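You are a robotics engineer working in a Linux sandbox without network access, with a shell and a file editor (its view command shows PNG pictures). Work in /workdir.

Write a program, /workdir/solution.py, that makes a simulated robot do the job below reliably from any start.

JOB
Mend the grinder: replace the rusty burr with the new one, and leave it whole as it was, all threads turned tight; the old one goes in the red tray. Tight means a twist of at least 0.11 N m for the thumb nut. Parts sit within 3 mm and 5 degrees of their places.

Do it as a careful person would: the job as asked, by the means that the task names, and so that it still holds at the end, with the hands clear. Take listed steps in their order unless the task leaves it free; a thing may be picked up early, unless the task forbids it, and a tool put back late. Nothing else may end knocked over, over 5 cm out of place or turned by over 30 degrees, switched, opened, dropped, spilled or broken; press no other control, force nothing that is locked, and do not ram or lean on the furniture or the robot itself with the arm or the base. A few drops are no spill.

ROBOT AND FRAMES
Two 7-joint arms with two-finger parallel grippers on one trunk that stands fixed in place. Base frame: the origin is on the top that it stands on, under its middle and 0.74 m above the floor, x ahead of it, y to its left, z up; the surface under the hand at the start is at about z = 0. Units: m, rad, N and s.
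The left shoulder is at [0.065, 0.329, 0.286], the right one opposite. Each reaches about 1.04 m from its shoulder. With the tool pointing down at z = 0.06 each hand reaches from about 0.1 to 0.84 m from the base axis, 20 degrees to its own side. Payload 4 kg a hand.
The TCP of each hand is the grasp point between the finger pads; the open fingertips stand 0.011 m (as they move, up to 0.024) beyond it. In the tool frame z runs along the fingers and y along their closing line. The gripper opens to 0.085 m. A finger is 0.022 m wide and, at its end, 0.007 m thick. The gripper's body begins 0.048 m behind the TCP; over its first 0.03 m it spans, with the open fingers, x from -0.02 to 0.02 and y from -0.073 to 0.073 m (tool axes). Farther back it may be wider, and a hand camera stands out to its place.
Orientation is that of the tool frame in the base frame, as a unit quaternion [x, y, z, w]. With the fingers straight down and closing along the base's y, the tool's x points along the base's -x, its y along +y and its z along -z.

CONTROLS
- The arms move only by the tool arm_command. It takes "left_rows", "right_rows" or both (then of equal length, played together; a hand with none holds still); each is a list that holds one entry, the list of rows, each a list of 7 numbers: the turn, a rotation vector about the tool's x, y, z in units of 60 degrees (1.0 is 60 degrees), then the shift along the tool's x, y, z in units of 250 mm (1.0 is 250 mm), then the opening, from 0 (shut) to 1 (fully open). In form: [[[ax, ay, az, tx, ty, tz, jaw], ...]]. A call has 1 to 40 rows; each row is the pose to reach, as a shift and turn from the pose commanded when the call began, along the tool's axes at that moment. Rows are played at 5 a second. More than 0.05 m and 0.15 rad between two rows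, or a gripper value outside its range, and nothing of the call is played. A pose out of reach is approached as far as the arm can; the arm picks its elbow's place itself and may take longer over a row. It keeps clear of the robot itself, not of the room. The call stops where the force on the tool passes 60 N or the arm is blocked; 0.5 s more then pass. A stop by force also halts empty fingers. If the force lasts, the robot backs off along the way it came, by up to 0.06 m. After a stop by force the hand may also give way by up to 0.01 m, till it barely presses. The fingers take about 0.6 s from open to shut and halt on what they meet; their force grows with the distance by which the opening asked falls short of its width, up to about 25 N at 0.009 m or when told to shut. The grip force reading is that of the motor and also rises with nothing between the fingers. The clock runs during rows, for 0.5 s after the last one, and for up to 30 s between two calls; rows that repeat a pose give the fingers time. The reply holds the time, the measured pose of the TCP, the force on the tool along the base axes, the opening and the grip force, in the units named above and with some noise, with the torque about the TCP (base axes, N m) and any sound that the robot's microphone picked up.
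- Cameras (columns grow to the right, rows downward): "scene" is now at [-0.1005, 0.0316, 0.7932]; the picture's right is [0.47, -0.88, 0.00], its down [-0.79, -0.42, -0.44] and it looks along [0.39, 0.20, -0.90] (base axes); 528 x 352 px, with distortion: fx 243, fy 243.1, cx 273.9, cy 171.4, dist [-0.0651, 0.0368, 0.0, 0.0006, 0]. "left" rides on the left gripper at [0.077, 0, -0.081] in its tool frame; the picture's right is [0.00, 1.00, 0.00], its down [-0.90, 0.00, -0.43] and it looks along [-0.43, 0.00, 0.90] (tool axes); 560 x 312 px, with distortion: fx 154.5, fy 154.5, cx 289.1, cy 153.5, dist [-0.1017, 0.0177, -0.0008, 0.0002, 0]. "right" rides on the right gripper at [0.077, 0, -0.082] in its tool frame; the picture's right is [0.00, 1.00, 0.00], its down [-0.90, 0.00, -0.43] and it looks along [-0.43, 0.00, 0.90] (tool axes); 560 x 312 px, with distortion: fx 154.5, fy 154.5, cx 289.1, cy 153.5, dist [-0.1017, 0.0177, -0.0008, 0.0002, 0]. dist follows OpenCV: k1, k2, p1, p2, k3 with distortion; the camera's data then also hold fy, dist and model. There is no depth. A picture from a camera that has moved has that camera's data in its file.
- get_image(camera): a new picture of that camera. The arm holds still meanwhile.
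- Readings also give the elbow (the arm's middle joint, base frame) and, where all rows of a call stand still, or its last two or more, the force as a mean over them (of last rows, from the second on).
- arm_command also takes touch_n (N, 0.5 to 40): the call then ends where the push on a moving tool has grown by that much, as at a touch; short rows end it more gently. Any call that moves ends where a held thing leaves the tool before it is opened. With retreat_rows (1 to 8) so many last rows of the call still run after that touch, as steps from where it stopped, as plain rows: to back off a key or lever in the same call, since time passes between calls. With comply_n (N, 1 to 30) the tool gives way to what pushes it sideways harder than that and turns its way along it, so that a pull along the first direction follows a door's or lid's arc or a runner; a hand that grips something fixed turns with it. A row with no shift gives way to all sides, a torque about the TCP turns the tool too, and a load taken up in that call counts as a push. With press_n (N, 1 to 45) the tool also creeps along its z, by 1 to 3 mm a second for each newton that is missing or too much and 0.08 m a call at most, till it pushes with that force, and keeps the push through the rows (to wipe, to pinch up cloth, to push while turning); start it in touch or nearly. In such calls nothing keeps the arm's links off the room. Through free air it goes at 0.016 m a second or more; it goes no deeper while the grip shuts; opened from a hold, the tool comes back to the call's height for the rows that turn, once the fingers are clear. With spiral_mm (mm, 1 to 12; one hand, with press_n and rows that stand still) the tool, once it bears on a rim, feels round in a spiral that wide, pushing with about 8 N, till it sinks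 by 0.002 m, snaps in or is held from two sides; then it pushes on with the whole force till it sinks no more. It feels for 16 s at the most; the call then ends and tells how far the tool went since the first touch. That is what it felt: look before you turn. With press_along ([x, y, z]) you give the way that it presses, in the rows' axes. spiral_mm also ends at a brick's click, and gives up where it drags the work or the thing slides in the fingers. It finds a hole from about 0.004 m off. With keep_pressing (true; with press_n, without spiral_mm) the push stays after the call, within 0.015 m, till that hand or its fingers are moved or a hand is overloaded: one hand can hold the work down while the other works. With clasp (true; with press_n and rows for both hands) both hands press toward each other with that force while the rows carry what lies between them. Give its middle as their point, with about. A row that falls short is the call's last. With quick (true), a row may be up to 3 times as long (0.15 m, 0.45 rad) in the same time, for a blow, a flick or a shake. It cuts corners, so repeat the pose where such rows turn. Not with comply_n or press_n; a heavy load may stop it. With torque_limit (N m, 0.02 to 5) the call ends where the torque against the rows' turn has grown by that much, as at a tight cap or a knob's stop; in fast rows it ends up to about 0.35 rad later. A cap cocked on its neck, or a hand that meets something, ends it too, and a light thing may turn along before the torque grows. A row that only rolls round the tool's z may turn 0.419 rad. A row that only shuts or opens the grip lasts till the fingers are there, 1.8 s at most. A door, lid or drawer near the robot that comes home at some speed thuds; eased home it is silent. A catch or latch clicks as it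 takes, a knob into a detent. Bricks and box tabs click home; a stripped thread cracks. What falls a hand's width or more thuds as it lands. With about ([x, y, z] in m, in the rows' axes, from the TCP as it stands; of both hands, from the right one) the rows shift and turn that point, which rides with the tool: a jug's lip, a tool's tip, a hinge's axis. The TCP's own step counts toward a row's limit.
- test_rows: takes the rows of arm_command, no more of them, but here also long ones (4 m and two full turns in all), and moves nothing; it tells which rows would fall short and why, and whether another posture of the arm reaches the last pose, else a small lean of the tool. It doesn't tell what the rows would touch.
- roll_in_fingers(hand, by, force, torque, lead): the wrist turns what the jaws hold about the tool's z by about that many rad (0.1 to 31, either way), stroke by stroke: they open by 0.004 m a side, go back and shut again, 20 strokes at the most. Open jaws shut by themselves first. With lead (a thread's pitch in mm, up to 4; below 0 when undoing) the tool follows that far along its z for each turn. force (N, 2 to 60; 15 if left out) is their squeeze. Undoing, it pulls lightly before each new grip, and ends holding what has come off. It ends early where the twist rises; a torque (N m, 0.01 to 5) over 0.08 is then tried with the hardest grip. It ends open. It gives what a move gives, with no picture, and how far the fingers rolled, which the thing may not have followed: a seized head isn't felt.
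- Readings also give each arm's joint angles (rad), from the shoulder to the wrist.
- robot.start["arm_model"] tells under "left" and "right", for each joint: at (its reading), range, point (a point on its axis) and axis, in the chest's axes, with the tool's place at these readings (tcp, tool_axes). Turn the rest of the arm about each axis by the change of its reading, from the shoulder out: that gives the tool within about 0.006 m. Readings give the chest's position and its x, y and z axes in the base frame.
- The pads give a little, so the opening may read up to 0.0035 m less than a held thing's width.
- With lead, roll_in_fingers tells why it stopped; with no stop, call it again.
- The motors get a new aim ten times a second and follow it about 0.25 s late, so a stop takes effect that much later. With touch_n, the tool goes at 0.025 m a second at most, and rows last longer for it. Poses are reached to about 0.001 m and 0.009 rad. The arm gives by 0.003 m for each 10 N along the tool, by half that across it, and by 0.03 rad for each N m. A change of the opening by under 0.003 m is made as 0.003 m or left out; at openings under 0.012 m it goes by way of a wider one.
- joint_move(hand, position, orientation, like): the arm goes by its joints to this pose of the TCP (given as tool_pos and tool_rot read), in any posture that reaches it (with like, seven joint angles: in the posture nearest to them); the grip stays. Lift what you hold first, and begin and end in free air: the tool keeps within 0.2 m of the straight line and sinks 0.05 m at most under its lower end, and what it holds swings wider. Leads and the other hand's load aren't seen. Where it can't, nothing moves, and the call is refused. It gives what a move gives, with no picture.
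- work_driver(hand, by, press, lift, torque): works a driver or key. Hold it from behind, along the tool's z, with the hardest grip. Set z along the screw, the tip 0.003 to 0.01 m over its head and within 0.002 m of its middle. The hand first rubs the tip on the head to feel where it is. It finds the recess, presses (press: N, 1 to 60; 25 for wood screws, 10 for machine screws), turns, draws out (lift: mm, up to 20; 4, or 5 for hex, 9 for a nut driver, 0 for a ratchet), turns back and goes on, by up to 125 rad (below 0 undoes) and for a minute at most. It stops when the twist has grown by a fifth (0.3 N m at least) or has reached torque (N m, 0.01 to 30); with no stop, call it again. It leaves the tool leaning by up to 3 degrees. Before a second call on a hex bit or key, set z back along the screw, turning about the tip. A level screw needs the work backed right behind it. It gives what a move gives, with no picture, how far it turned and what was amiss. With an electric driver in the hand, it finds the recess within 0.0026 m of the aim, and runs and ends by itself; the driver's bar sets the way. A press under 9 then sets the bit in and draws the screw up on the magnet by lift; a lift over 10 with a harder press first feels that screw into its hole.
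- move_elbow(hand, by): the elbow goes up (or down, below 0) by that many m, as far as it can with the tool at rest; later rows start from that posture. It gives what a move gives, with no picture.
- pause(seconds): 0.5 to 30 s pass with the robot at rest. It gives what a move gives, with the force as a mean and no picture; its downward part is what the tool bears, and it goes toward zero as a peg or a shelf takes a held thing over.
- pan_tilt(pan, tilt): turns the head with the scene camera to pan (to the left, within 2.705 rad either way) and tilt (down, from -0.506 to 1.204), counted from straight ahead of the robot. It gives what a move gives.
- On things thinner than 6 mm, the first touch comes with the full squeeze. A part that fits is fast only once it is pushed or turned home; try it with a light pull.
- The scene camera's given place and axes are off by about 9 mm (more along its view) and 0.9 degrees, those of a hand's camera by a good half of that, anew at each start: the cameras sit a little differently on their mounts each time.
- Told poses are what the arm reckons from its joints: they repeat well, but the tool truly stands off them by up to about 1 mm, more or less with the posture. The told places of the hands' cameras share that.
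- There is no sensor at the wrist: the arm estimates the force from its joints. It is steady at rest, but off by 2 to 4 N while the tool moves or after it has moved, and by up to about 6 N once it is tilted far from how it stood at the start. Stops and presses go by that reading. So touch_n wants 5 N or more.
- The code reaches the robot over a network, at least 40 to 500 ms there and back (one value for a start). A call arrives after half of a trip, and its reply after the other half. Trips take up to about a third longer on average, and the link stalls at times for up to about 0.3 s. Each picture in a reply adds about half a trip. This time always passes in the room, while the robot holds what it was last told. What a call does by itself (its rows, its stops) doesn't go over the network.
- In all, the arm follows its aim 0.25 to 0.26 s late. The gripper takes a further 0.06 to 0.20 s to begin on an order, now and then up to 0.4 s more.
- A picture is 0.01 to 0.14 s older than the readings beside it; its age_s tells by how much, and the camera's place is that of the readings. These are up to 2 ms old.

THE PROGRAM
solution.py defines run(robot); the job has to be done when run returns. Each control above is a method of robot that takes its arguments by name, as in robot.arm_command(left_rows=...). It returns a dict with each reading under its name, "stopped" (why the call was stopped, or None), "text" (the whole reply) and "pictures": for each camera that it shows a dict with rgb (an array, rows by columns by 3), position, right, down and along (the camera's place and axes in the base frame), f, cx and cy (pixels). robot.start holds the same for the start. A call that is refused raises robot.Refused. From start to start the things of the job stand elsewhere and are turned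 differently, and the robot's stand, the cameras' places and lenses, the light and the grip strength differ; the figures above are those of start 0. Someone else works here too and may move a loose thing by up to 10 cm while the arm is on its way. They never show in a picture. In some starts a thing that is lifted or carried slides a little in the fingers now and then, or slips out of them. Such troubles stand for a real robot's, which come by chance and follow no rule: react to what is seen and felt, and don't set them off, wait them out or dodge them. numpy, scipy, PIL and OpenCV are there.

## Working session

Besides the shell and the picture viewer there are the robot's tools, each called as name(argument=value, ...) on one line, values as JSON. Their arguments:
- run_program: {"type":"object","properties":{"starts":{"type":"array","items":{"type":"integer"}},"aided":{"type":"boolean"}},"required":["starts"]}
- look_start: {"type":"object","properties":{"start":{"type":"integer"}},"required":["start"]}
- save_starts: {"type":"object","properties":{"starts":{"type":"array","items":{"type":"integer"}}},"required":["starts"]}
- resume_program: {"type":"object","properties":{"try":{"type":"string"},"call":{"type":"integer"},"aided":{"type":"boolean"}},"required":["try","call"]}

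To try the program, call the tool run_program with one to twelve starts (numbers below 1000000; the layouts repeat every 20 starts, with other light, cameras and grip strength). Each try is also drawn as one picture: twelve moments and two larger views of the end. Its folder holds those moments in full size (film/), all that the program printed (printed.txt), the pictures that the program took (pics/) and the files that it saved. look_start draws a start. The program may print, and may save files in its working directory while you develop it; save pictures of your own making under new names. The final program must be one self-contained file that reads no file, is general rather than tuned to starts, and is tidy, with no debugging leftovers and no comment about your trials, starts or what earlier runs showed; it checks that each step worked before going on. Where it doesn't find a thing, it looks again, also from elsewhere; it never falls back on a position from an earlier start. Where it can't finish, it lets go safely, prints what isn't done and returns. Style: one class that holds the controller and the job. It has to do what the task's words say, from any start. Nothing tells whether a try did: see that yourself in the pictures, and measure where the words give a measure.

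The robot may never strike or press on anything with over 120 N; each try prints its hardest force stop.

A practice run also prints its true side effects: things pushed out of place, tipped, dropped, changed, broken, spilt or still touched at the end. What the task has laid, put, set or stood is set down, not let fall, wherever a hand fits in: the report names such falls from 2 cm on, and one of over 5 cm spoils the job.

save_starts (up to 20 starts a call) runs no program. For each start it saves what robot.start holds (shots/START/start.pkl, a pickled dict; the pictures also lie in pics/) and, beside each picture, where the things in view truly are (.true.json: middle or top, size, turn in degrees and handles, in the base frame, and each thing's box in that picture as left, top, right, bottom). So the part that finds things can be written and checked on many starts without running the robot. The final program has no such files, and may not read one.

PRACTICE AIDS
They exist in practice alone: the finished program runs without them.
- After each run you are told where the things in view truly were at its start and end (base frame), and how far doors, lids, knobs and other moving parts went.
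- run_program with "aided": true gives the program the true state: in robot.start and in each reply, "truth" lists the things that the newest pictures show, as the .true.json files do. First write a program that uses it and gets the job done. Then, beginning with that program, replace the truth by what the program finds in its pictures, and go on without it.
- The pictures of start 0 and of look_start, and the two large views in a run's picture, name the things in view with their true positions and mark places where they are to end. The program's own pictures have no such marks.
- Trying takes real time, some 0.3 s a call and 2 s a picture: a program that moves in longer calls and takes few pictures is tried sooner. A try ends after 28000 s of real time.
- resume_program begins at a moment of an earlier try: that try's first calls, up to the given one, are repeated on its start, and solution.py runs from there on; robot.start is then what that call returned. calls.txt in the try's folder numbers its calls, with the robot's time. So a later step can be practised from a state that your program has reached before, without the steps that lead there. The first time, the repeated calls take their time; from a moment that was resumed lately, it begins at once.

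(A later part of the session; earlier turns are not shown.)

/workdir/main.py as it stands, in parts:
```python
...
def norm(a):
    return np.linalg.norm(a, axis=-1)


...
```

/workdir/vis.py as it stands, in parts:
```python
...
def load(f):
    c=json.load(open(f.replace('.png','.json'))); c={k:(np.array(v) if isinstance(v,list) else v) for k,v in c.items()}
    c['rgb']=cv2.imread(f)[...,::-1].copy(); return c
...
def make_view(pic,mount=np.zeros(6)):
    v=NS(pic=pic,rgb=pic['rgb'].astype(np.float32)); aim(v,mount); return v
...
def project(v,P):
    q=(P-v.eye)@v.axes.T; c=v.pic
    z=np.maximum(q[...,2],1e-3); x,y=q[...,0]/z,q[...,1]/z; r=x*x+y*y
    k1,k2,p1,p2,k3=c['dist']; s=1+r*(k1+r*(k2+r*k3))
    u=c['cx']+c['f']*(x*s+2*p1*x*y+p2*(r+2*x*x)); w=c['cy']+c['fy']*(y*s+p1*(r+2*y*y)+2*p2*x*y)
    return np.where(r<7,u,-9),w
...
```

```bash
cd /workdir; s=11; grep -n "unscrew" runs/021_start$s/log.txt; awk '/unscrew/{f=1} f' runs/021_start$s/log.txt | cut -c1-250 | head -90; grep -n "stroke_range\|choose_hand" runs/021_start$s/log.txt | head -3
```

```text
87:  52.3 > unscrew () 
  52.3 > unscrew () 
  52.3   < stroke_range [1.8706 6.8706]
  55.4     @ [ 0.1616 -0.0367  0.1754  6.8706  0.    ] ok F [ 0.1 -0.9  1.1] gap 0.0258 q [ 0.4   0.37 -1.05  2.1   0.41  0.89  2.04]   
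  57.0     @ [ 0.1616 -0.0367  0.1753  6.8706  0.    ] ok F [-0.1 -0.9  1. ] gap 0.0384 q [ 0.4   0.37 -1.05  2.11  0.41  0.89  2.04]   
  57.0   < stroke_range [1.8706 6.8706]
  62.2     @ [ 0.1616 -0.0365  0.1759  1.8706  0.    ] ok F [ 0.7 -0.5  0.9] gap 0.0384 q [ 2.28  0.43  1.39  2.16 -0.52  0.96 -1.86]   
  63.4     @ [ 0.1616 -0.0364  0.176   1.8706  0.    ] ok F [ 0.7 -0.2  1.5] gap 0.0269 q [ 2.28  0.43  1.39  2.16 -0.52  0.97 -1.86]   
  63.4   unpoised at 0 of 21 [ 0.1616 -0.0364  0.176   2.1087  0.    ] 1.5
  64.4     @ [ 0.1615 -0.0364  0.176   2.1087  0.    ] ok F [-0.9  0.1 -0.8] gap 0.0269 q [ 2.25  0.38  1.32  2.16 -0.46  0.94 -1.69]   
  65.4     @ [ 0.1616 -0.0364  0.176   2.1087  0.    ] ok F [-0.4  0.  -0.8] gap 0.0381 q [ 2.25  0.38  1.32  2.16 -0.46  0.93 -1.69]   
  65.4   < stroke_range [1.8706 6.8706]
  65.4   unpoised at 0 of 17 [ 0.1616 -0.0364  0.176   2.2418  0.    ] 1.5
  65.4 > swing_to ([ 0.1618 -0.0367  0.1754  4.3706  0.    ]) 
  66.6     @ [ 0.162  -0.0372  0.254   2.1087  0.    ] ok F [-0.8  0.  -0.9] gap 0.0381 q [ 2.53  0.24  1.57  2.   -0.26  1.15 -1.89]   
  72.8   < joint_move True
  72.8     @ [ 0.1612 -0.0365  0.2551  4.3706  0.    ] ok F [-1.4  0.7  0.4] gap 0.0381 q [ 1.27  0.07  0.04  1.96 -0.    1.11  0.  ]   
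  73.6     @ [ 0.1621 -0.0373  0.2164  4.3706  0.    ] ok F [-0.4 -0.1  2. ] gap 0.0381 q [ 1.26  0.12  0.03  2.05 -0.    0.98  0.  ]   
  75.8     @ [ 0.1619 -0.0368  0.1759  4.3706  0.    ] ok F [-1.4  0.   3. ] gap 0.0381 q [ 1.2   0.2  -0.04  2.12  0.01  0.83 -0.01]   
  75.8   < lower 0.0005
  78.9     @ [ 0.1617 -0.0363  0.1759  1.8706  0.    ] ok F [-2.   0.8 -0.1] gap 0.0381 q [ 2.13  0.3   1.12  2.15 -0.35  0.88 -2.08]   
  79.9     @ [ 0.1614 -0.0364  0.1759  1.8706  0.    ] ok F [-1.3  0.1  1.7] gap 0.0258 q [ 2.13  0.3   1.12  2.15 -0.35  0.88 -2.08]   
  79.9   unpoised at 0 of 21 [ 0.1614 -0.0364  0.1759  2.1087  0.    ] 1.5
  80.9     @ [ 0.1614 -0.0366  0.1761  2.1087  0.    ] ok F [-2.3 -1.4  3.1] gap 0.0258 q [ 2.08  0.27  1.04  2.15 -0.31  0.87 -1.88]   
  82.1     @ [ 0.1617 -0.0362  0.1751  2.1087  0.    ] ok F [-1.5 -0.3  1.2] gap 0.0384 q [ 2.08  0.28  1.04  2.15 -0.32  0.87 -1.88]   
  82.1   < stroke_range [1.8706 6.8706]
  82.1   unpoised at 0 of 17 [ 0.1617 -0.0362  0.1751  2.2418  0.    ] 1.5
  82.1 > swing_to ([ 0.1618 -0.0367  0.1755  4.3706  0.    ]) 
  83.1     @ [ 0.1621 -0.0363  0.2553  2.1087  0.    ] ok F [-1.   0.8 -0.5] gap 0.0384 q [ 2.24  0.08  1.1   1.99 -0.09  1.11 -2.13]   
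  90.0   < joint_move True
  90.0     @ [ 0.1616 -0.0369  0.2547  4.3706  0.    ] ok F [ 0.2 -0.1  0.1] gap 0.0384 q [ 1.21  0.07 -0.03  1.96  0.    1.11 -0.01]   
  90.9     @ [ 0.1617 -0.0368  0.2174  4.3706  0.    ] ok F [ 0.2 -1.6  1.8] gap 0.0384 q [ 1.2   0.12 -0.04  2.04  0.01  0.98 -0.01]   
  93.2     @ [ 0.1616 -0.0369  0.1754  4.3706  0.    ] ok F [-0.8 -0.3  1.2] gap 0.0384 q [ 1.2   0.2  -0.04  2.12  0.01  0.83 -0.02]   
  93.2   < lower -0.0001
  96.2     @ [ 0.1622 -0.0362  0.175   1.8706  0.    ] ok F [-0.6  0.2  0.7] gap 0.0384 q [ 2.12  0.3   1.11  2.15 -0.35  0.88 -2.08]   
  97.4     @ [ 0.1616 -0.0364  0.1753  1.8706  0.    ] ok F [-3.7 -0.2  2. ] gap 0.0269 q [ 2.12  0.3   1.11  2.15 -0.35  0.88 -2.08]   
  97.4   unpoised at 0 of 21 [ 0.1616 -0.0364  0.1753  2.1087  0.    ] 1.5
  98.4     @ [ 0.1616 -0.0363  0.1753  2.1087  0.    ] ok F [-4.4 -1.6  3.3] gap 0.0269 q [ 2.07  0.28  1.03  2.15 -0.31  0.87 -1.89]   
  99.8     @ [ 0.1616 -0.0363  0.1753  2.1087  0.    ] ok F [ 0.3 -0.2  2.4] gap 0.0381 q [ 2.08  0.28  1.03  2.15 -0.31  0.87 -1.89]   
  99.8   < stroke_range [1.8706 6.8706]
  99.8   unpoised at 0 of 17 [ 0.1616 -0.0363  0.1753  2.2418  0.    ] 1.5
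  99.8 > swing_to ([ 0.1618 -0.0367  0.1755  4.3706  0.    ]) 
 100.9     @ [ 0.1625 -0.0362  0.2558  2.1087  0.    ] ok F [0.9 0.4 0.1] gap 0.0381 q [ 2.23  0.08  1.09  1.99 -0.08  1.11 -2.14]   
 107.8   < joint_move True
 107.8     @ [ 0.1621 -0.0368  0.2549  4.3706  0.    ] ok F [-0.1  0.1  0.4] gap 0.0381 q [ 1.26  0.07  0.03  1.96  0.    1.11 -0.01]   
 108.5     @ [ 0.1613 -0.0363  0.217   4.3706  0.    ] ok F [-1.1  1.1  1.1] gap 0.0381 q [ 1.26  0.12  0.02  2.05  0.    0.98 -0.01]   
 110.8     @ [ 0.162  -0.0372  0.1754  4.3706  0.    ] ok F [ 0.7 -0.3  2.5] gap 0.0381 q [ 1.25  0.19  0.02  2.13  0.    0.83 -0.  ]   
 110.8   < lower -0.0001
 113.9     @ [ 0.1614 -0.0367  0.1759  1.8706  0.    ] ok F [-1.8 -0.4  0.3] gap 0.0381 q [ 2.13  0.3   1.12  2.15 -0.35  0.88 -2.08]   
 114.9     @ [ 0.1616 -0.0367  0.1756  1.8706  0.    ] ok F [-1.2 -0.2  0.4] gap 0.0258 q [ 2.13  0.3   1.11  2.15 -0.35  0.88 -2.08]   
 114.9   unpoised at 0 of 21 [ 0.1616 -0.0367  0.1756  2.1087  0.    ] 1.5
 115.9     @ [ 0.1616 -0.0367  0.1757  2.1087  0.    ] ok F [-0.9 -1.   0.6] gap 0.0258 q [ 2.08  0.28  1.04  2.15 -0.31  0.87 -1.88]   
 116.9     @ [ 0.1616 -0.0366  0.1757  2.1087  0.    ] ok F [-0.5 -0.6  0.1] gap 0.0384 q [ 2.08  0.28  1.04  2.15 -0.31  0.87 -1.88]   
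 116.9   < stroke_range [1.8706 6.8706]
 116.9   unpoised at 0 of 17 [ 0.1616 -0.0366  0.1757  2.2418  0.    ] 1.5
 116.9 > swing_to ([ 0.1618 -0.0367  0.1755  4.3706  0.    ]) 
 117.9     @ [ 0.162  -0.0372  0.2551  2.1087  0.    ] ok F [-1.  -0.1  0. ] gap 0.0384 q [ 2.24  0.08  1.1   2.   -0.08  1.11 -2.14]   
 124.8   < joint_move True
 124.8     @ [ 0.1618 -0.0371  0.2546  4.3706  0.    ] ok F [-0.3  0.1 -0.4] gap 0.0384 q [ 1.25  0.07  0.02  1.96  0.    1.11 -0.01]   
 125.6     @ [ 0.162  -0.0363  0.2167  4.3706  0.    ] ok F [-1.6  0.5  0.3] gap 0.0384 q [ 1.24  0.13  0.01  2.04  0.    0.98 -0.01]   
 127.8     @ [ 0.1617 -0.0365  0.1756  4.3706  0.    ] ok F [-1.2  1.   0.8] gap 0.0384 q [ 1.24  0.19  0.    2.12  0.    0.83 -0.01]   
 127.8   < lower 0.0001
 130.9     @ [ 0.1613 -0.0362  0.1761  1.8706  0.    ] ok F [-1.   0.2  0.9] gap 0.0384 q [ 2.13  0.3   1.11  2.15 -0.34  0.89 -2.08]   
 132.1     @ [ 0.1614 -0.0362  0.1764  1.8706  0.    ] ok F [-0.3  0.   0. ] gap 0.0269 q [ 2.13  0.3   1.11  2.15 -0.34  0.89 -2.09]   
 132.1   unpoised at 0 of 21 [ 0.1614 -0.0362  0.1764  2.1087  0.    ] 1.5
 133.1     @ [ 0.1613 -0.0362  0.1764  2.1087  0.    ] ok F [-1.3 -0.3  1. ] gap 0.0269 q [ 2.08  0.28  1.04  2.15 -0.3   0.88 -1.9 ]   
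 134.1     @ [ 0.1613 -0.0362  0.1763  2.1087  0.    ] ok F [-1.  -0.2  0.8] gap 0.0381 q [ 2.08  0.28  1.04  2.15 -0.3   0.87 -1.9 ]   
 134.1   < stroke_range [1.8706 6.8706]
 134.1   unpoised at 0 of 17 [ 0.1613 -0.0362  0.1763  2.2418  0.    ] 1.5
 134.1 > swing_to ([ 0.1618 -0.0367  0.1756  4.3706  0.    ]) 
 135.1     @ [ 0.1617 -0.0371  0.2546  2.1087  0.    ] ok F [-1.9  1.1 -0.1] gap 0.0381 q [ 2.24  0.09  1.1   1.99 -0.08  1.11 -2.14]   
 142.0   < joint_move True
 142.0     @ [ 0.1615 -0.0366  0.2549  4.3706  0.    ] ok F [ 0.6  0.5 -1. ] gap 0.0381 q [ 1.3   0.07  0.07  1.97 -0.    1.1   0.  ]   
 142.8     @ [ 0.1619 -0.0364  0.2174  4.3706  0.    ] ok F [0.3 0.2 1.5] gap 0.0381 q [ 1.2   0.12 -0.04  2.05  0.01  0.97 -0.01]   
 145.1     @ [ 0.1617 -0.0375  0.175   4.3706  0.    ] ok F [-0.3 -1.2  3. ] gap 0.0381 q [ 1.19  0.19 -0.05  2.13  0.01  0.82 -0.02]   
 145.1   < lower -0.0006
 148.1     @ [ 0.1622 -0.0364  0.1755  1.8706  0.    ] ok F [-1.4 -0.7  0.4] gap 0.0381 q [ 2.12  0.29  1.11  2.15 -0.35  0.88 -2.08]   
 149.1     @ [ 0.1618 -0.0365  0.1759  1.8706  0.    ] ok F [-2.  -1.3  0.9] gap 0.0265 q [ 2.12  0.29  1.1   2.15 -0.35  0.88 -2.08]   
 149.1   unpoised at 0 of 21 [ 0.1618 -0.0365  0.1759  2.1087  0.    ] 1.5
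 150.2     @ [ 0.1617 -0.0364  0.176   2.1087  0.    ] ok F [-1.4 -0.7  0.6] gap 0.0265 q [ 2.08  0.28  1.03  2.15 -0.31  0.87 -1.89]   
 151.2     @ [ 0.1618 -0.0364  0.176   2.1087  0.    ] ok F [-0.5 -0.6  0.6] gap 0.0377 q [ 2.08  0.28  1.03  2.15 -0.31  0.87 -1.89]   
 151.2   < stroke_range [1.8706 6.8706]
 151.2   unpoised at 0 of 17 [ 0.1618 -0.0364  0.176   2.2418  0.    ] 1.5
 151.2 > swing_to ([ 0.1618 -0.0367  0.1756  4.3706  0.    ]) 
 152.2     @ [ 0.1623 -0.0361  0.2548  2.1087  0.    ] ok F [-1.4  0.7 -1.4] gap 0.0377 q [ 2.23  0.09  1.09  1.99 -0.09  1.11 -2.13]   
 159.0   < joint_move True
 159.0     @ [ 0.1621 -0.0369  0.2547  4.3706  0.    ] ok F [-1.8 -0.8  1.5] gap 0.0377 q [ 1.27  0.07  0.04  1.97 -0.    1.11  0.  ]   
 159.8     @ [ 0.1617 -0.0365  0.217   4.3706  0.    ] ok F [-0.3 -1.3  1.7] gap 0.0377 q [ 1.26  0.12  0.04  2.05 -0.01  0.98  0.  ]   
 162.1     @ [ 0.1613 -0.0373  0.1763  4.3706  0.    ] ok F [-0.5  0.   1.8] gap 0.0377 q [ 1.2   0.19 -0.04  2.12  0.01  0.83 -0.01]   
 162.1   < lower 0.0007
 165.2     @ [ 0.1622 -0.0361  0.1753  1.8706  0.    ] ok F [-2.1 -1.   0.3] gap 0.0377 q [ 2.12  0.3   1.1   2.15 -0.34  0.88 -2.09]   
10:   0.0   < choose_hand {'left': np.float64(6.342446780698973), 'right': np.float64(5.011496937524006)}
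88:  52.3   < stroke_range [1.8706 6.8706]
91:  57.0   < stroke_range [1.8706 6.8706]
```

```bash
cd /workdir; grep -h "TRUTH" runs/021_start*/log.txt | grep -v "'tilt': 0," | cut -c1-200; ls runs/021_start18/pics | grep png | tr '\n' ' '; cat mont.py crop.py vis.py; grep -n "look\|DROP" runs/021_start18/log.txt | cut -c1-100
```

```text
 181.2 TRUTH {'name': 'thumb nut', 'centre': [0.2, 0.053, 0.01], 'size': [0.027, 0.027, 0.019], 'yaw': -30.0, 'tilt': 180, 'foot_top_z': [0.0, 0.019]}
 206.9 TRUTH {'name': 'mill crank', 'centre': [0.013, 0.258, 0.014], 'size': [0.109, 0.026, 0.034], 'yaw': -167.0, 'tilt': 74, 'foot_top_z': [-0.006, 0.034]}
 199.7 TRUTH {'name': 'thumb nut', 'centre': [0.195, 0.049, 0.01], 'size': [0.027, 0.027, 0.019], 'yaw': 62.0, 'tilt': 180, 'foot_top_z': [0.0, 0.019]}
 247.8 TRUTH {'name': 'mill crank', 'centre': [0.247, 0.118, 0.014], 'size': [0.109, 0.026, 0.034], 'yaw': -172.0, 'tilt': 74, 'foot_top_z': [-0.006, 0.034]}
 274.1 TRUTH {'name': 'hopper cover', 'centre': [0.205, 0.055, 0.025], 'size': [0.091, 0.091, 0.023], 'yaw': -98.0, 'tilt': 144, 'foot_top_z': [-0.016, 0.066]}
 439.6 TRUTH {'name': 'rusty burr', 'centre': [0.409, 0.332, 0.027], 'size': [0.041, 0.041, 0.036], 'yaw': -122.0, 'tilt': 48, 'foot_top_z': [-0.002, 0.057]}
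 500.9 TRUTH {'name': 'new burr', 'centre': [0.325, -0.072, 0.014], 'size': [0.041, 0.041, 0.036], 'yaw': 22.0, 'tilt': 109, 'foot_top_z': [-0.019, 0.048]}
 252.2 TRUTH {'name': 'mill crank', 'centre': [0.305, -0.044, 0.008], 'size': [0.109, 0.026, 0.034], 'yaw': 102.0, 'tilt': 166, 'foot_top_z': [-0.021, 0.038]}
 283.2 TRUTH {'name': 'hopper cover', 'centre': [0.4, -0.148, 0.02], 'size': [0.091, 0.091, 0.023], 'yaw': -63.0, 'tilt': 13, 'foot_top_z': [-0.005, 0.046]}
 318.0 TRUTH {'name': 'mill hopper', 'centre': [0.257, 0.03, 0.036], 'size': [0.09, 0.09, 0.045], 'yaw': -14.0, 'tilt': 68, 'foot_top_z': [-0.023, 0.094]}
 219.3 TRUTH {'name': 'thumb nut', 'centre': [0.395, -0.151, 0.014], 'size': [0.027, 0.027, 0.019], 'yaw': 24.0, 'tilt': 90, 'foot_top_z': [0.0, 0.027]}
 244.7 TRUTH {'name': 'mill crank', 'centre': [0.323, 0.221, 0.014], 'size': [0.109, 0.026, 0.034], 'yaw': -140.0, 'tilt': 74, 'foot_top_z': [-0.006, 0.034]}
 313.4 TRUTH {'name': 'mill hopper', 'centre': [0.529, -0.24, 0.035], 'size': [0.09, 0.09, 0.045], 'yaw': 21.0, 'tilt': 68, 'foot_top_z': [-0.031, 0.102]}
 366.3 TRUTH {'name': 'ring burr', 'centre': [0.396, 0.04, 0.018], 'size': [0.051, 0.051, 0.023], 'yaw': -171.0, 'tilt': 17, 'foot_top_z': [-0.003, 0.04]}
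 396.1 TRUTH {'name': 'rusty burr', 'centre': [0.323, 0.061, 0.014], 'size': [0.041, 0.041, 0.036], 'yaw': 41.0, 'tilt': 109, 'foot_top_z': [-0.017, 0.046]}
 240.0 TRUTH {'name': 'thumb nut', 'centre': [0.31, 0.047, 0.01], 'size': [0.027, 0.027, 0.019], 'yaw': 1.0, 'tilt': 180, 'foot_top_z': [0.0, 0.019]}
 264.6 TRUTH {'name': 'mill crank', 'centre': [0.281, 0.324, 0.014], 'size': [0.109, 0.026, 0.034], 'yaw': -159.0, 'tilt': 74, 'foot_top_z': [-0.006, 0.034]}
 340.6 TRUTH {'name': 'mill hopper', 'centre': [0.395, -0.094, 0.036], 'size': [0.09, 0.09, 0.045], 'yaw': -162.0, 'tilt': 67, 'foot_top_z': [-0.031, 0.103]}
 413.4 TRUTH {'name': 'rusty burr', 'centre': [0.209, 0.125, 0.014], 'size': [0.041, 0.041, 0.036], 'yaw': 70.0, 'tilt': 109, 'foot_top_z': [-0.017, 0.046]}
 218.6 TRUTH {'name': 'thumb nut', 'centre': [0.132, -0.224, 0.01], 'size': [0.027, 0.027, 0.019], 'yaw': 156.0, 'tilt': 180, 'foot_top_z': [0.0, 0.019]}
 194.5 TRUTH {'name': 'thumb nut', 'centre': [0.318, 0.218, 0.01], 'size': [0.027, 0.027, 0.019], 'yaw': 61.0, 'tilt': 180, 'foot_top_z': [0.0, 0.019]}
 223.3 TRUTH {'name': 'mill crank', 'centre': [0.322, 0.164, 0.014], 'size': [0.109, 0.026, 0.034], 'yaw': 136.0, 'tilt': 74, 'foot_top_z': [-0.006, 0.034]}
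 273.3 TRUTH {'name': 'hopper cover', 'centre': [0.271, 0.254, 0.015], 'size': [0.091, 0.091, 0.023], 'yaw': -157.0, 'tilt': 5, 'foot_top_z': [-0.002, 0.032]}
 445.1 TRUTH {'name': 'new burr', 'centre': [0.276, 0.206, 0.017], 'size': [0.041, 0.041, 0.036], 'yaw': -11.0, 'tilt': 122, 'foot_top_z': [-0.017, 0.051]}
000_left.png 000_right.png 000_scene.png 005_right.png 008_right.png 010_right.png 013_right.png 017_right.png 020_right.png 022_right.png 103_right.png 105_right.png 115_right.png 118_right.png 127_right.png 129_right.png 131_right.png 134_right.png 144_right.png 146_right.png 148_right.png 151_right.png 161_right.png 163_right.png 172_right.png 174_right.png 184_right.png 186_right.png 189_right.png 191_right.png 201_right.png 203_right.png 212_right.png 214_right.png 216_right.png 218_right.png 228_right.png 230_right.png 233_right.png 235_right.png 237_right.png 246_right.png 248_right.png 256_right.png import sys,cv2,numpy as np
# mont.py out cols scale rot files...
out,cols,sc,rot=sys.argv[1],int(sys.argv[2]),float(sys.argv[3]),int(sys.argv[4])
ims=[]
for f in sys.argv[5:]:
    im=cv2.imread(f)
    if rot: im=im[::-1,::-1].copy()
    im=cv2.resize(im,None,fx=sc,fy=sc,interpolation=cv2.INTER_CUBIC)
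    cv2.putText(im,'/'.join(f.split('/')[-3:]).replace('/pics','').replace('.png',''),(4,14),0,0.45,(0,255,255),1)
    ims.append(im)
H=max(i.shape[0] for i in ims);W=max(i.shape[1] for i in ims)
rows=-(-len(ims)//cols)
M=np.zeros((rows*H,cols*W,3),np.uint8)
for k,i in enumerate(ims): M[(k//cols)*H:(k//cols)*H+i.shape[0],(k%cols)*W:(k%cols)*W+i.shape[1]]=i
cv2.imwrite(out,M)
import sys,cv2,numpy as np
# crop.py out cols scale  file:cx:cy:w:h ...  (rotated 180)
out,cols,sc=sys.argv[1],int(sys.argv[2]),float(sys.argv[3])
ims=[]
for a in sys.argv[4:]:
    f,*r=a.split(':'); cx,cy,w,h=map(int,r) if r else (289,170,240,200)
    im=cv2.imread(f); im=cv2.copyMakeBorder(im,300,300,300,300,cv2.BORDER_CONSTANT)
    im=im[300+cy-h//2:300+cy+h//2,300+cx-w//2:300+cx+w//2][::-1,::-1]
    im=(255*(im/255.)**0.7).astype(np.uint8)
    im=cv2.resize(im,None,fx=sc,fy=sc,interpolation=cv2.INTER_CUBIC)
    cv2.putText(im,f.split('/')[-1],(4,14),0,0.5,(0,255,255),1)
    ims.append(im)
H=max(i.shape[0] for i in ims);W=max(i.shape[1] for i in ims)
M=np.zeros((-(-len(ims)//cols)*H,cols*W,3),np.uint8)
for k,i in enumerate(ims): M[(k//cols)*H:(k//cols)*H+i.shape[0],(k%cols)*W:(k%cols)*W+i.shape[1]]=i
cv2.imwrite(out,M)
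import math, json, glob, pickle
import numpy as np, cv2
from types import SimpleNamespace as NS
from scipy import ndimage, optimize

def load(f):
    c=json.load(open(f.replace('.png','.json'))); c={k:(np.array(v) if isinstance(v,list) else v) for k,v in c.items()}
    c['rgb']=cv2.imread(f)[...,::-1].copy(); return c
def rotv(v): return cv2.Rodrigues(np.asarray(v,float))[0]
def heading(a): return np.stack([np.cos(a),np.sin(a),np.zeros_like(a,dtype=float)],-1)
def make_view(pic,mount=np.zeros(6)):
    v=NS(pic=pic,rgb=pic['rgb'].astype(np.float32)); aim(v,mount); return v
def aim(v,mount):
    A=np.array([v.pic[k] for k in ('right','down','along')],float)
    v.eye=np.asarray(v.pic['position'])+mount[:3]@A; v.axes=rotv(mount[3:])@A
def project(v,P):
    q=(P-v.eye)@v.axes.T; c=v.pic
    z=np.maximum(q[...,2],1e-3); x,y=q[...,0]/z,q[...,1]/z; r=x*x+y*y
    k1,k2,p1,p2,k3=c['dist']; s=1+r*(k1+r*(k2+r*k3))
    u=c['cx']+c['f']*(x*s+2*p1*x*y+p2*(r+2*x*x)); w=c['cy']+c['fy']*(y*s+p1*(r+2*y*y)+2*p2*x*y)
    return np.where(r<7,u,-9),w
def sample(v,img,P):
    u,w=project(v,P); sh=u.shape
    u=np.clip(u,-9,9999).astype(np.float32).reshape(-1,sh[-1]); w=np.clip(w,-9,9999).astype(np.float32).reshape(-1,sh[-1])
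    return ndimage.map_coordinates(img,[w,u],order=1,cval=np.nan).reshape(sh)
RG=np.float32([1,-1,0]); RB=np.float32([1,0,-1]); DARK=np.float32([-.4,-.5,-.1])
def circle(r,z,ch,n=90,c=(0,0),lo=0,hi=2*math.pi):
    N=heading(np.linspace(lo,hi,n,endpoint=False)); return NS(p=r*N+[c[0],c[1],z],n=N,ch=ch)
def square(h,z,ch,ts):
    N=np.repeat(heading(np.arange(4)*math.pi/2),len(ts),0); T=np.c_[-N[:,1],N[:,0],N[:,2]]
    return NS(p=h*N+np.tile(ts,4)[:,None]*T+[0,0,z],n=N,ch=ch)
def posed(e,pose):
    R=rotv([0,0,pose[2]]); return e.p@R.T+[pose[0],pose[1],0],e.n@R.T
def edges(v,e,pose,reach):
    P,N=posed(e,pose); px=np.linalg.norm(P.mean(0)-v.eye)/v.pic['f']
    k=int(3*reach)+6; t=np.arange(-k,k+1)*px/3
    prof=sample(v,v.rgb@e.ch,P[:,None]+t[:,None]*N[:,None])
    g=np.nan_to_num(-ndimage.gaussian_filter1d(prof,2.0,axis=1,order=1))[:,5:-5]*3
    i=g[:,1:-1].argmax(1)+1; r=np.arange(len(g)); a,b,c=g[r,i-1],g[r,i],g[r,i+1]
    ok=(b>a)&(b>=c)&(b>0)
    d=t[5:-5][i]+px/3*np.where(ok,0.5*(a-c)/np.minimum(a-2*b+c,-1e-6),0)
    w=np.where(ok,np.minimum(b/max(np.percentile(b,60),2),1),0)**2
    return P,N,d,w,px,b
def fit(v,E,pose,reaches=(3,2,1.5)):
    pose=np.array(pose,float); grow=np.zeros(len(E))
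    for reach in reaches:
        J,D,W=[],[],[]
        for k,e in enumerate(E):
            P,N,d,w,px,b=edges(v,e,pose,reach); L=P-[pose[0],pose[1],0]
            j=np.zeros((len(P),3+len(E))); j[:,:2]=N[:,:2]; j[:,2]=L[:,0]*N[:,1]-L[:,1]*N[:,0]; j[:,3+k]=1
            J.append(j/px); D.append(d/px); W.append(w)
        J,D,W=np.vstack(J),np.concatenate(D),np.concatenate(W); x=np.zeros(J.shape[1])
        for s in (2,1,.6,.4,.4):
            w=W/(1+((D-J@x)/s)**2)**2
            x=np.linalg.solve((J.T*w)@J+np.diag([1e4,1e4,10]+[3e5]*len(E)),J.T@(w*D))
        pose+=x[:3]
    return pose,x[3:],np.mean((np.abs(D-J@x)<0.6)&(W>0.1))
def search(v,E,pose,span,step,turns=(0,)):
    o=np.arange(-span,span+step/2,step); G=np.stack(np.meshgrid(o,o,[0]),-1).reshape(-1,1,3); best=[]
    for a in turns:
        s=0
        for e in E:
            P,N=posed(e,np.add(pose,[0,0,a])); P,N=P[::3],N[::3]; img=cv2.GaussianBlur(v.rgb@e.ch,(0,0),0.8)
            d=max(step*0.7,1.2*np.linalg.norm(P.mean(0)-v.eye)/v.pic['f'])
            g=np.nan_to_num(sample(v,img,G+P-d*N)-sample(v,img,G+P+d*N))
            s=s+np.tanh(g/20).mean(1)/len(E)
        i=s.argmax(); best.append((s[i],*(np.add(pose,[G[i,0,0],G[i,0,1],a]))))
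    b=max(best); return np.array(b[1:]),b[0]
19:  11.3   look right here [ 0.4157 -0.0934  0.3266  5.897   0.    ] joints [ 0.61  0.28  0.04  1.4
22:  13.2   look right here [ 0.4402 -0.0946  0.2154  5.9446  0.    ] joints [ 0.56  0.42  0.01  1.6
26:  17.9   look right here [ 0.3142 -0.1258  0.215   3.9446  0.    ] joints [ 0.96  0.16  0.33  2.0
30:  22.7   look right here [0.3551 0.006  0.2154 1.7446 0.    ] joints [ 1.35  0.48  0.74  1.66 -0.
35:  30.6   look right here [ 0.3856 -0.1006  0.2242  5.2446  0.5236] joints [-0.04  0.42 -0.36  1.7
39:  34.5   look right here [ 0.3147 -0.1254  0.2856  3.9446  0.    ] joints [ 0.63  0.08 -0.04  1.8
64:  37.2   look right here [ 0.3079 -0.1196  0.2165  3.8478  0.    ] joints [ 0.65  0.16 -0.06  2.0
154: 182.6   look right here [0.4762 0.1146 0.2973 6.0793 0.    ] joints [ 0.8   0.78 -0.03  0.72  0
155: 182.6 DROP thumb nut 0 tilt 0 z [0.0, 0.019] off 16
160: 185.9   look right here [0.4723 0.1143 0.1027 6.2691 0.    ] joints [ 0.78  0.89 -0.07  1.15  0
178: 199.7   look right here [0.4739 0.114  0.1023 6.2677 0.    ] joints [ 0.78  0.89 -0.08  1.15  0
182: 203.1   look right here [0.464  0.1291 0.1011 5.7212 0.    ] joints [ 0.86  0.9   0.04  1.13 -0
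196: 219.3   look right here [ 0.3744 -0.3105  0.2966  3.6928  0.    ] joints [ 0.66  0.03  0.63  1.
197: 219.3 DROP thumb nut 0 tilt 90 z [0.0, 0.027] off 127
200: 222.4   look right here [ 0.3457 -0.2096  0.1025  4.0314  0.    ] joints [ 0.73  0.37  0.42  2.
202: 226.5   look right here [ 0.396  -0.1522  0.0894  4.0314  0.5   ] joints [ 0.62  0.46  0.49  2.
208: 230.8   look right here [ 0.3037 -0.1137  0.2165  3.7661  0.    ] joints [ 1.01  0.15  0.32  2.
224: 244.7   look right here [0.3735 0.0959 0.298  4.5084 0.    ] joints [ 1.02  0.54  0.16  1.16 -0
225: 244.7 DROP crank 0 tilt 74 z [-0.006, 0.034] off 82
228: 248.7   look right here [0.3844 0.1756 0.1016 5.6442 0.    ] joints [ 0.95  0.88 -0.1   1.18  0
230: 252.1   look right here [0.3233 0.2212 0.0903 5.6442 0.5   ] joints [ 0.71  0.97 -0.35  1.21 -0
236: 256.6   look right here [ 0.375  -0.1457  0.2258  4.8519  0.    ] joints [ 0.53  0.23  0.01  1.
252: 272.2   look right here [ 0.3745 -0.3096  0.2977  3.6928  0.    ] joints [ 0.38  0.03  0.33  1.
253: 272.2 DROP cover 0 tilt 0 z [0.0, 0.023] off 66
258: 275.5   look right here [ 0.3518 -0.2459  0.1108  3.6685  0.    ] joints [ 0.46  0.32  0.23  2.
272: 290.5   look right here [ 0.1562 -0.0429  0.2977  4.3997  0.    ] joints [ 1.13  0.01 -0.12  1.
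273: 290.5 DROP cover 1 tilt 0 z [0.0, 0.023] off 37
280: 294.2   look right here [ 0.3068 -0.1202  0.2503  3.8519  0.    ] joints [ 0.82  0.1   0.14  1.
296: 313.4   look right here [ 0.3793 -0.2772  0.2965  3.7949  0.    ] joints [ 0.46  0.06  0.32  1.
297: 313.4 DROP hopper 0 tilt 68 z [-0.031, 0.102] off 90
300: 318.0   look right here [ 0.4765 -0.1851  0.102   2.3272  0.    ] joints [ 0.65  0.6   0.47  1.
302: 322.8   look right here [ 0.5286 -0.2396  0.0894  2.3272  0.5   ] joints [ 0.92  0.7   0.62  1.
308: 327.9   look right here [ 0.3097 -0.0641  0.2278  3.0522  0.5236] joints [ 1.54  0.14  0.34  2.
324: 348.7   look right here [0.3614 0.1604 0.2984 2.4297 0.    ] joints [ 1.1   0.67  0.18  0.93 -0
325: 348.7 DROP ring burr 0 tilt 0 z [0.0, 0.023] off 21
330: 352.1   look right here [0.3801 0.1341 0.111  2.2165 0.5236] joints [ 1.36  1.    0.38  1.07  0
344: 366.3   look right here [0.3613 0.1605 0.2974 2.4297 0.    ] joints [ 1.09  0.66  0.16  0.94 -0
345: 366.3 DROP ring burr 1 tilt 17 z [-0.003, 0.04] off 74
348: 369.2   look right here [0.3408 0.0933 0.1016 2.378  0.    ] joints [ 1.07  0.69  0.15  1.58 -0
350: 372.8   look right here [0.396  0.0398 0.0896 2.378  0.5   ] joints [ 1.32  0.81  0.35  1.55  0
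356: 375.9   look right here [ 0.3111 -0.0531  0.2413  2.8527  0.5236] joints [ 1.51  0.2   0.3   2.
372: 396.1   look right here [0.3399 0.1776 0.2958 2.4793 0.    ] joints [ 1.12  0.68  0.12  0.92 -0
373: 396.1 DROP rusty burr 0 tilt 109 z [-0.017, 0.046] off 103
376: 399.8   look right here [0.2468 0.0471 0.1021 3.3249 0.    ] joints [ 1.05  0.54 -0.09  1.89  0
378: 403.4   look right here [0.3228 0.0606 0.0898 3.3249 0.5   ] joints [ 1.46  0.59  0.28  2.07  0
382: 408.4   look right here [ 0.2773 -0.2448  0.2402  1.4719  0.5236] joints [ 1.23  0.21  0.52  2.
387: 410.6   look right here [ 0.2768 -0.243   0.125   1.4814  0.5236] joints [ 1.17  0.47  0.48  2.
401: 427.7   look right here [0.3392 0.1781 0.2963 2.4793 0.    ] joints [ 1.09  0.68  0.06  0.91 -0
402: 427.7 DROP new burr 0 tilt 0 z [0.0, 0.036] off 46
407: 431.7   look right here [0.367  0.1273 0.126  2.228  0.5236] joints [ 1.35  0.94  0.28  1.11  0
421: 446.0   look right here [0.3396 0.1771 0.296  2.4793 0.    ] joints [ 1.08  0.68  0.04  0.92 -0
422: 446.0 DROP new burr 1 tilt 0 z [0.0, 0.036] off 32
```

```bash
cd /workdir; cat > t7.py <<'E'
# dataset of dropped parts: (file, truth)
import glob,re,ast,pickle,numpy as np,cv2,sys
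from vis import load,make_view,project
out=[]
for d in sorted(glob.glob('runs/021_start*')):
    pics=[f for f in sorted(glob.glob(d+'/pics/*.png')) if '/000_' not in f]
    L=open(d+'/log.txt').read().split('\n'); k=-1; cur=None; mount=np.zeros(6)
    for l in L:
        if ' mount ' in l: mount=np.array([float(x) for x in l.split('[')[1].rstrip(']').split()])
        if '  look ' in l:
            k+=1
            if cur and cur[1]>0: out.append((pics[k],cur[0],mount)); cur[1]-=1
        if 'TRUTH' in l:
            t=ast.literal_eval(l.split('TRUTH ')[1]); out.append((pics[k],t,mount))
            cur=[t,2 if t['tilt']>5 else 0]
        if '> grasp' in l: cur=None
pickle.dump(out,open('drops.pkl','wb'))
def sheet(sel,name,cols,half=0.06,px=330):
    ims=[]
    for f,t,m in sel:
        v=make_view(load(f),m); c=np.array(t['centre']); u,w=project(v,c[None]); s=int(half*154/np.linalg.norm(c-v.eye))
        im=cv2.copyMakeBorder(cv2.imread(f),300,300,300,300,0)[300+int(w[0])-s:300+int(w[0])+s,300+int(u[0])-s:300+int(u[0])+s][::-1,::-1]
        im=cv2.resize((255*(im/255.)**0.7).astype(np.uint8),(px,px),interpolation=cv2.INTER_CUBIC)
        cv2.putText(im,'%s %s t%d'%(f.split('/')[1][9:],f.split('/')[-1][:3],t['tilt']),(4,14),0,0.5,(0,255,255),1); ims.append(im)
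    M=np.zeros((-(-len(ims)//cols)*px,cols*px,3),np.uint8)
    for k,i in enumerate(ims): M[k//cols*px:k//cols*px+px,k%cols*px:k%cols*px+px]=i
    cv2.imwrite(name,M)
if __name__=='__main__':
    low=[o for o in out if o[1]['tilt']>5 and load(o[0])['position'][2]<0.25]
    print(len(out),len(low))
    sheet([o for o in low if 'nut' in o[1]['name']],'pics/d_nut.png',4,0.03)
    sheet([o for o in low if 'crank' in o[1]['name']],'pics/d_crank.png',4,0.07)
    sheet([o for o in low if 'burr' in o[1]['name']],'pics/d_burr.png',4,0.04)
    sheet([o for o in low if 'hopper' in o[1]['name']],'pics/d_hop.png',4,0.07)
E
python3 t7.py
```

```text
103 42
```

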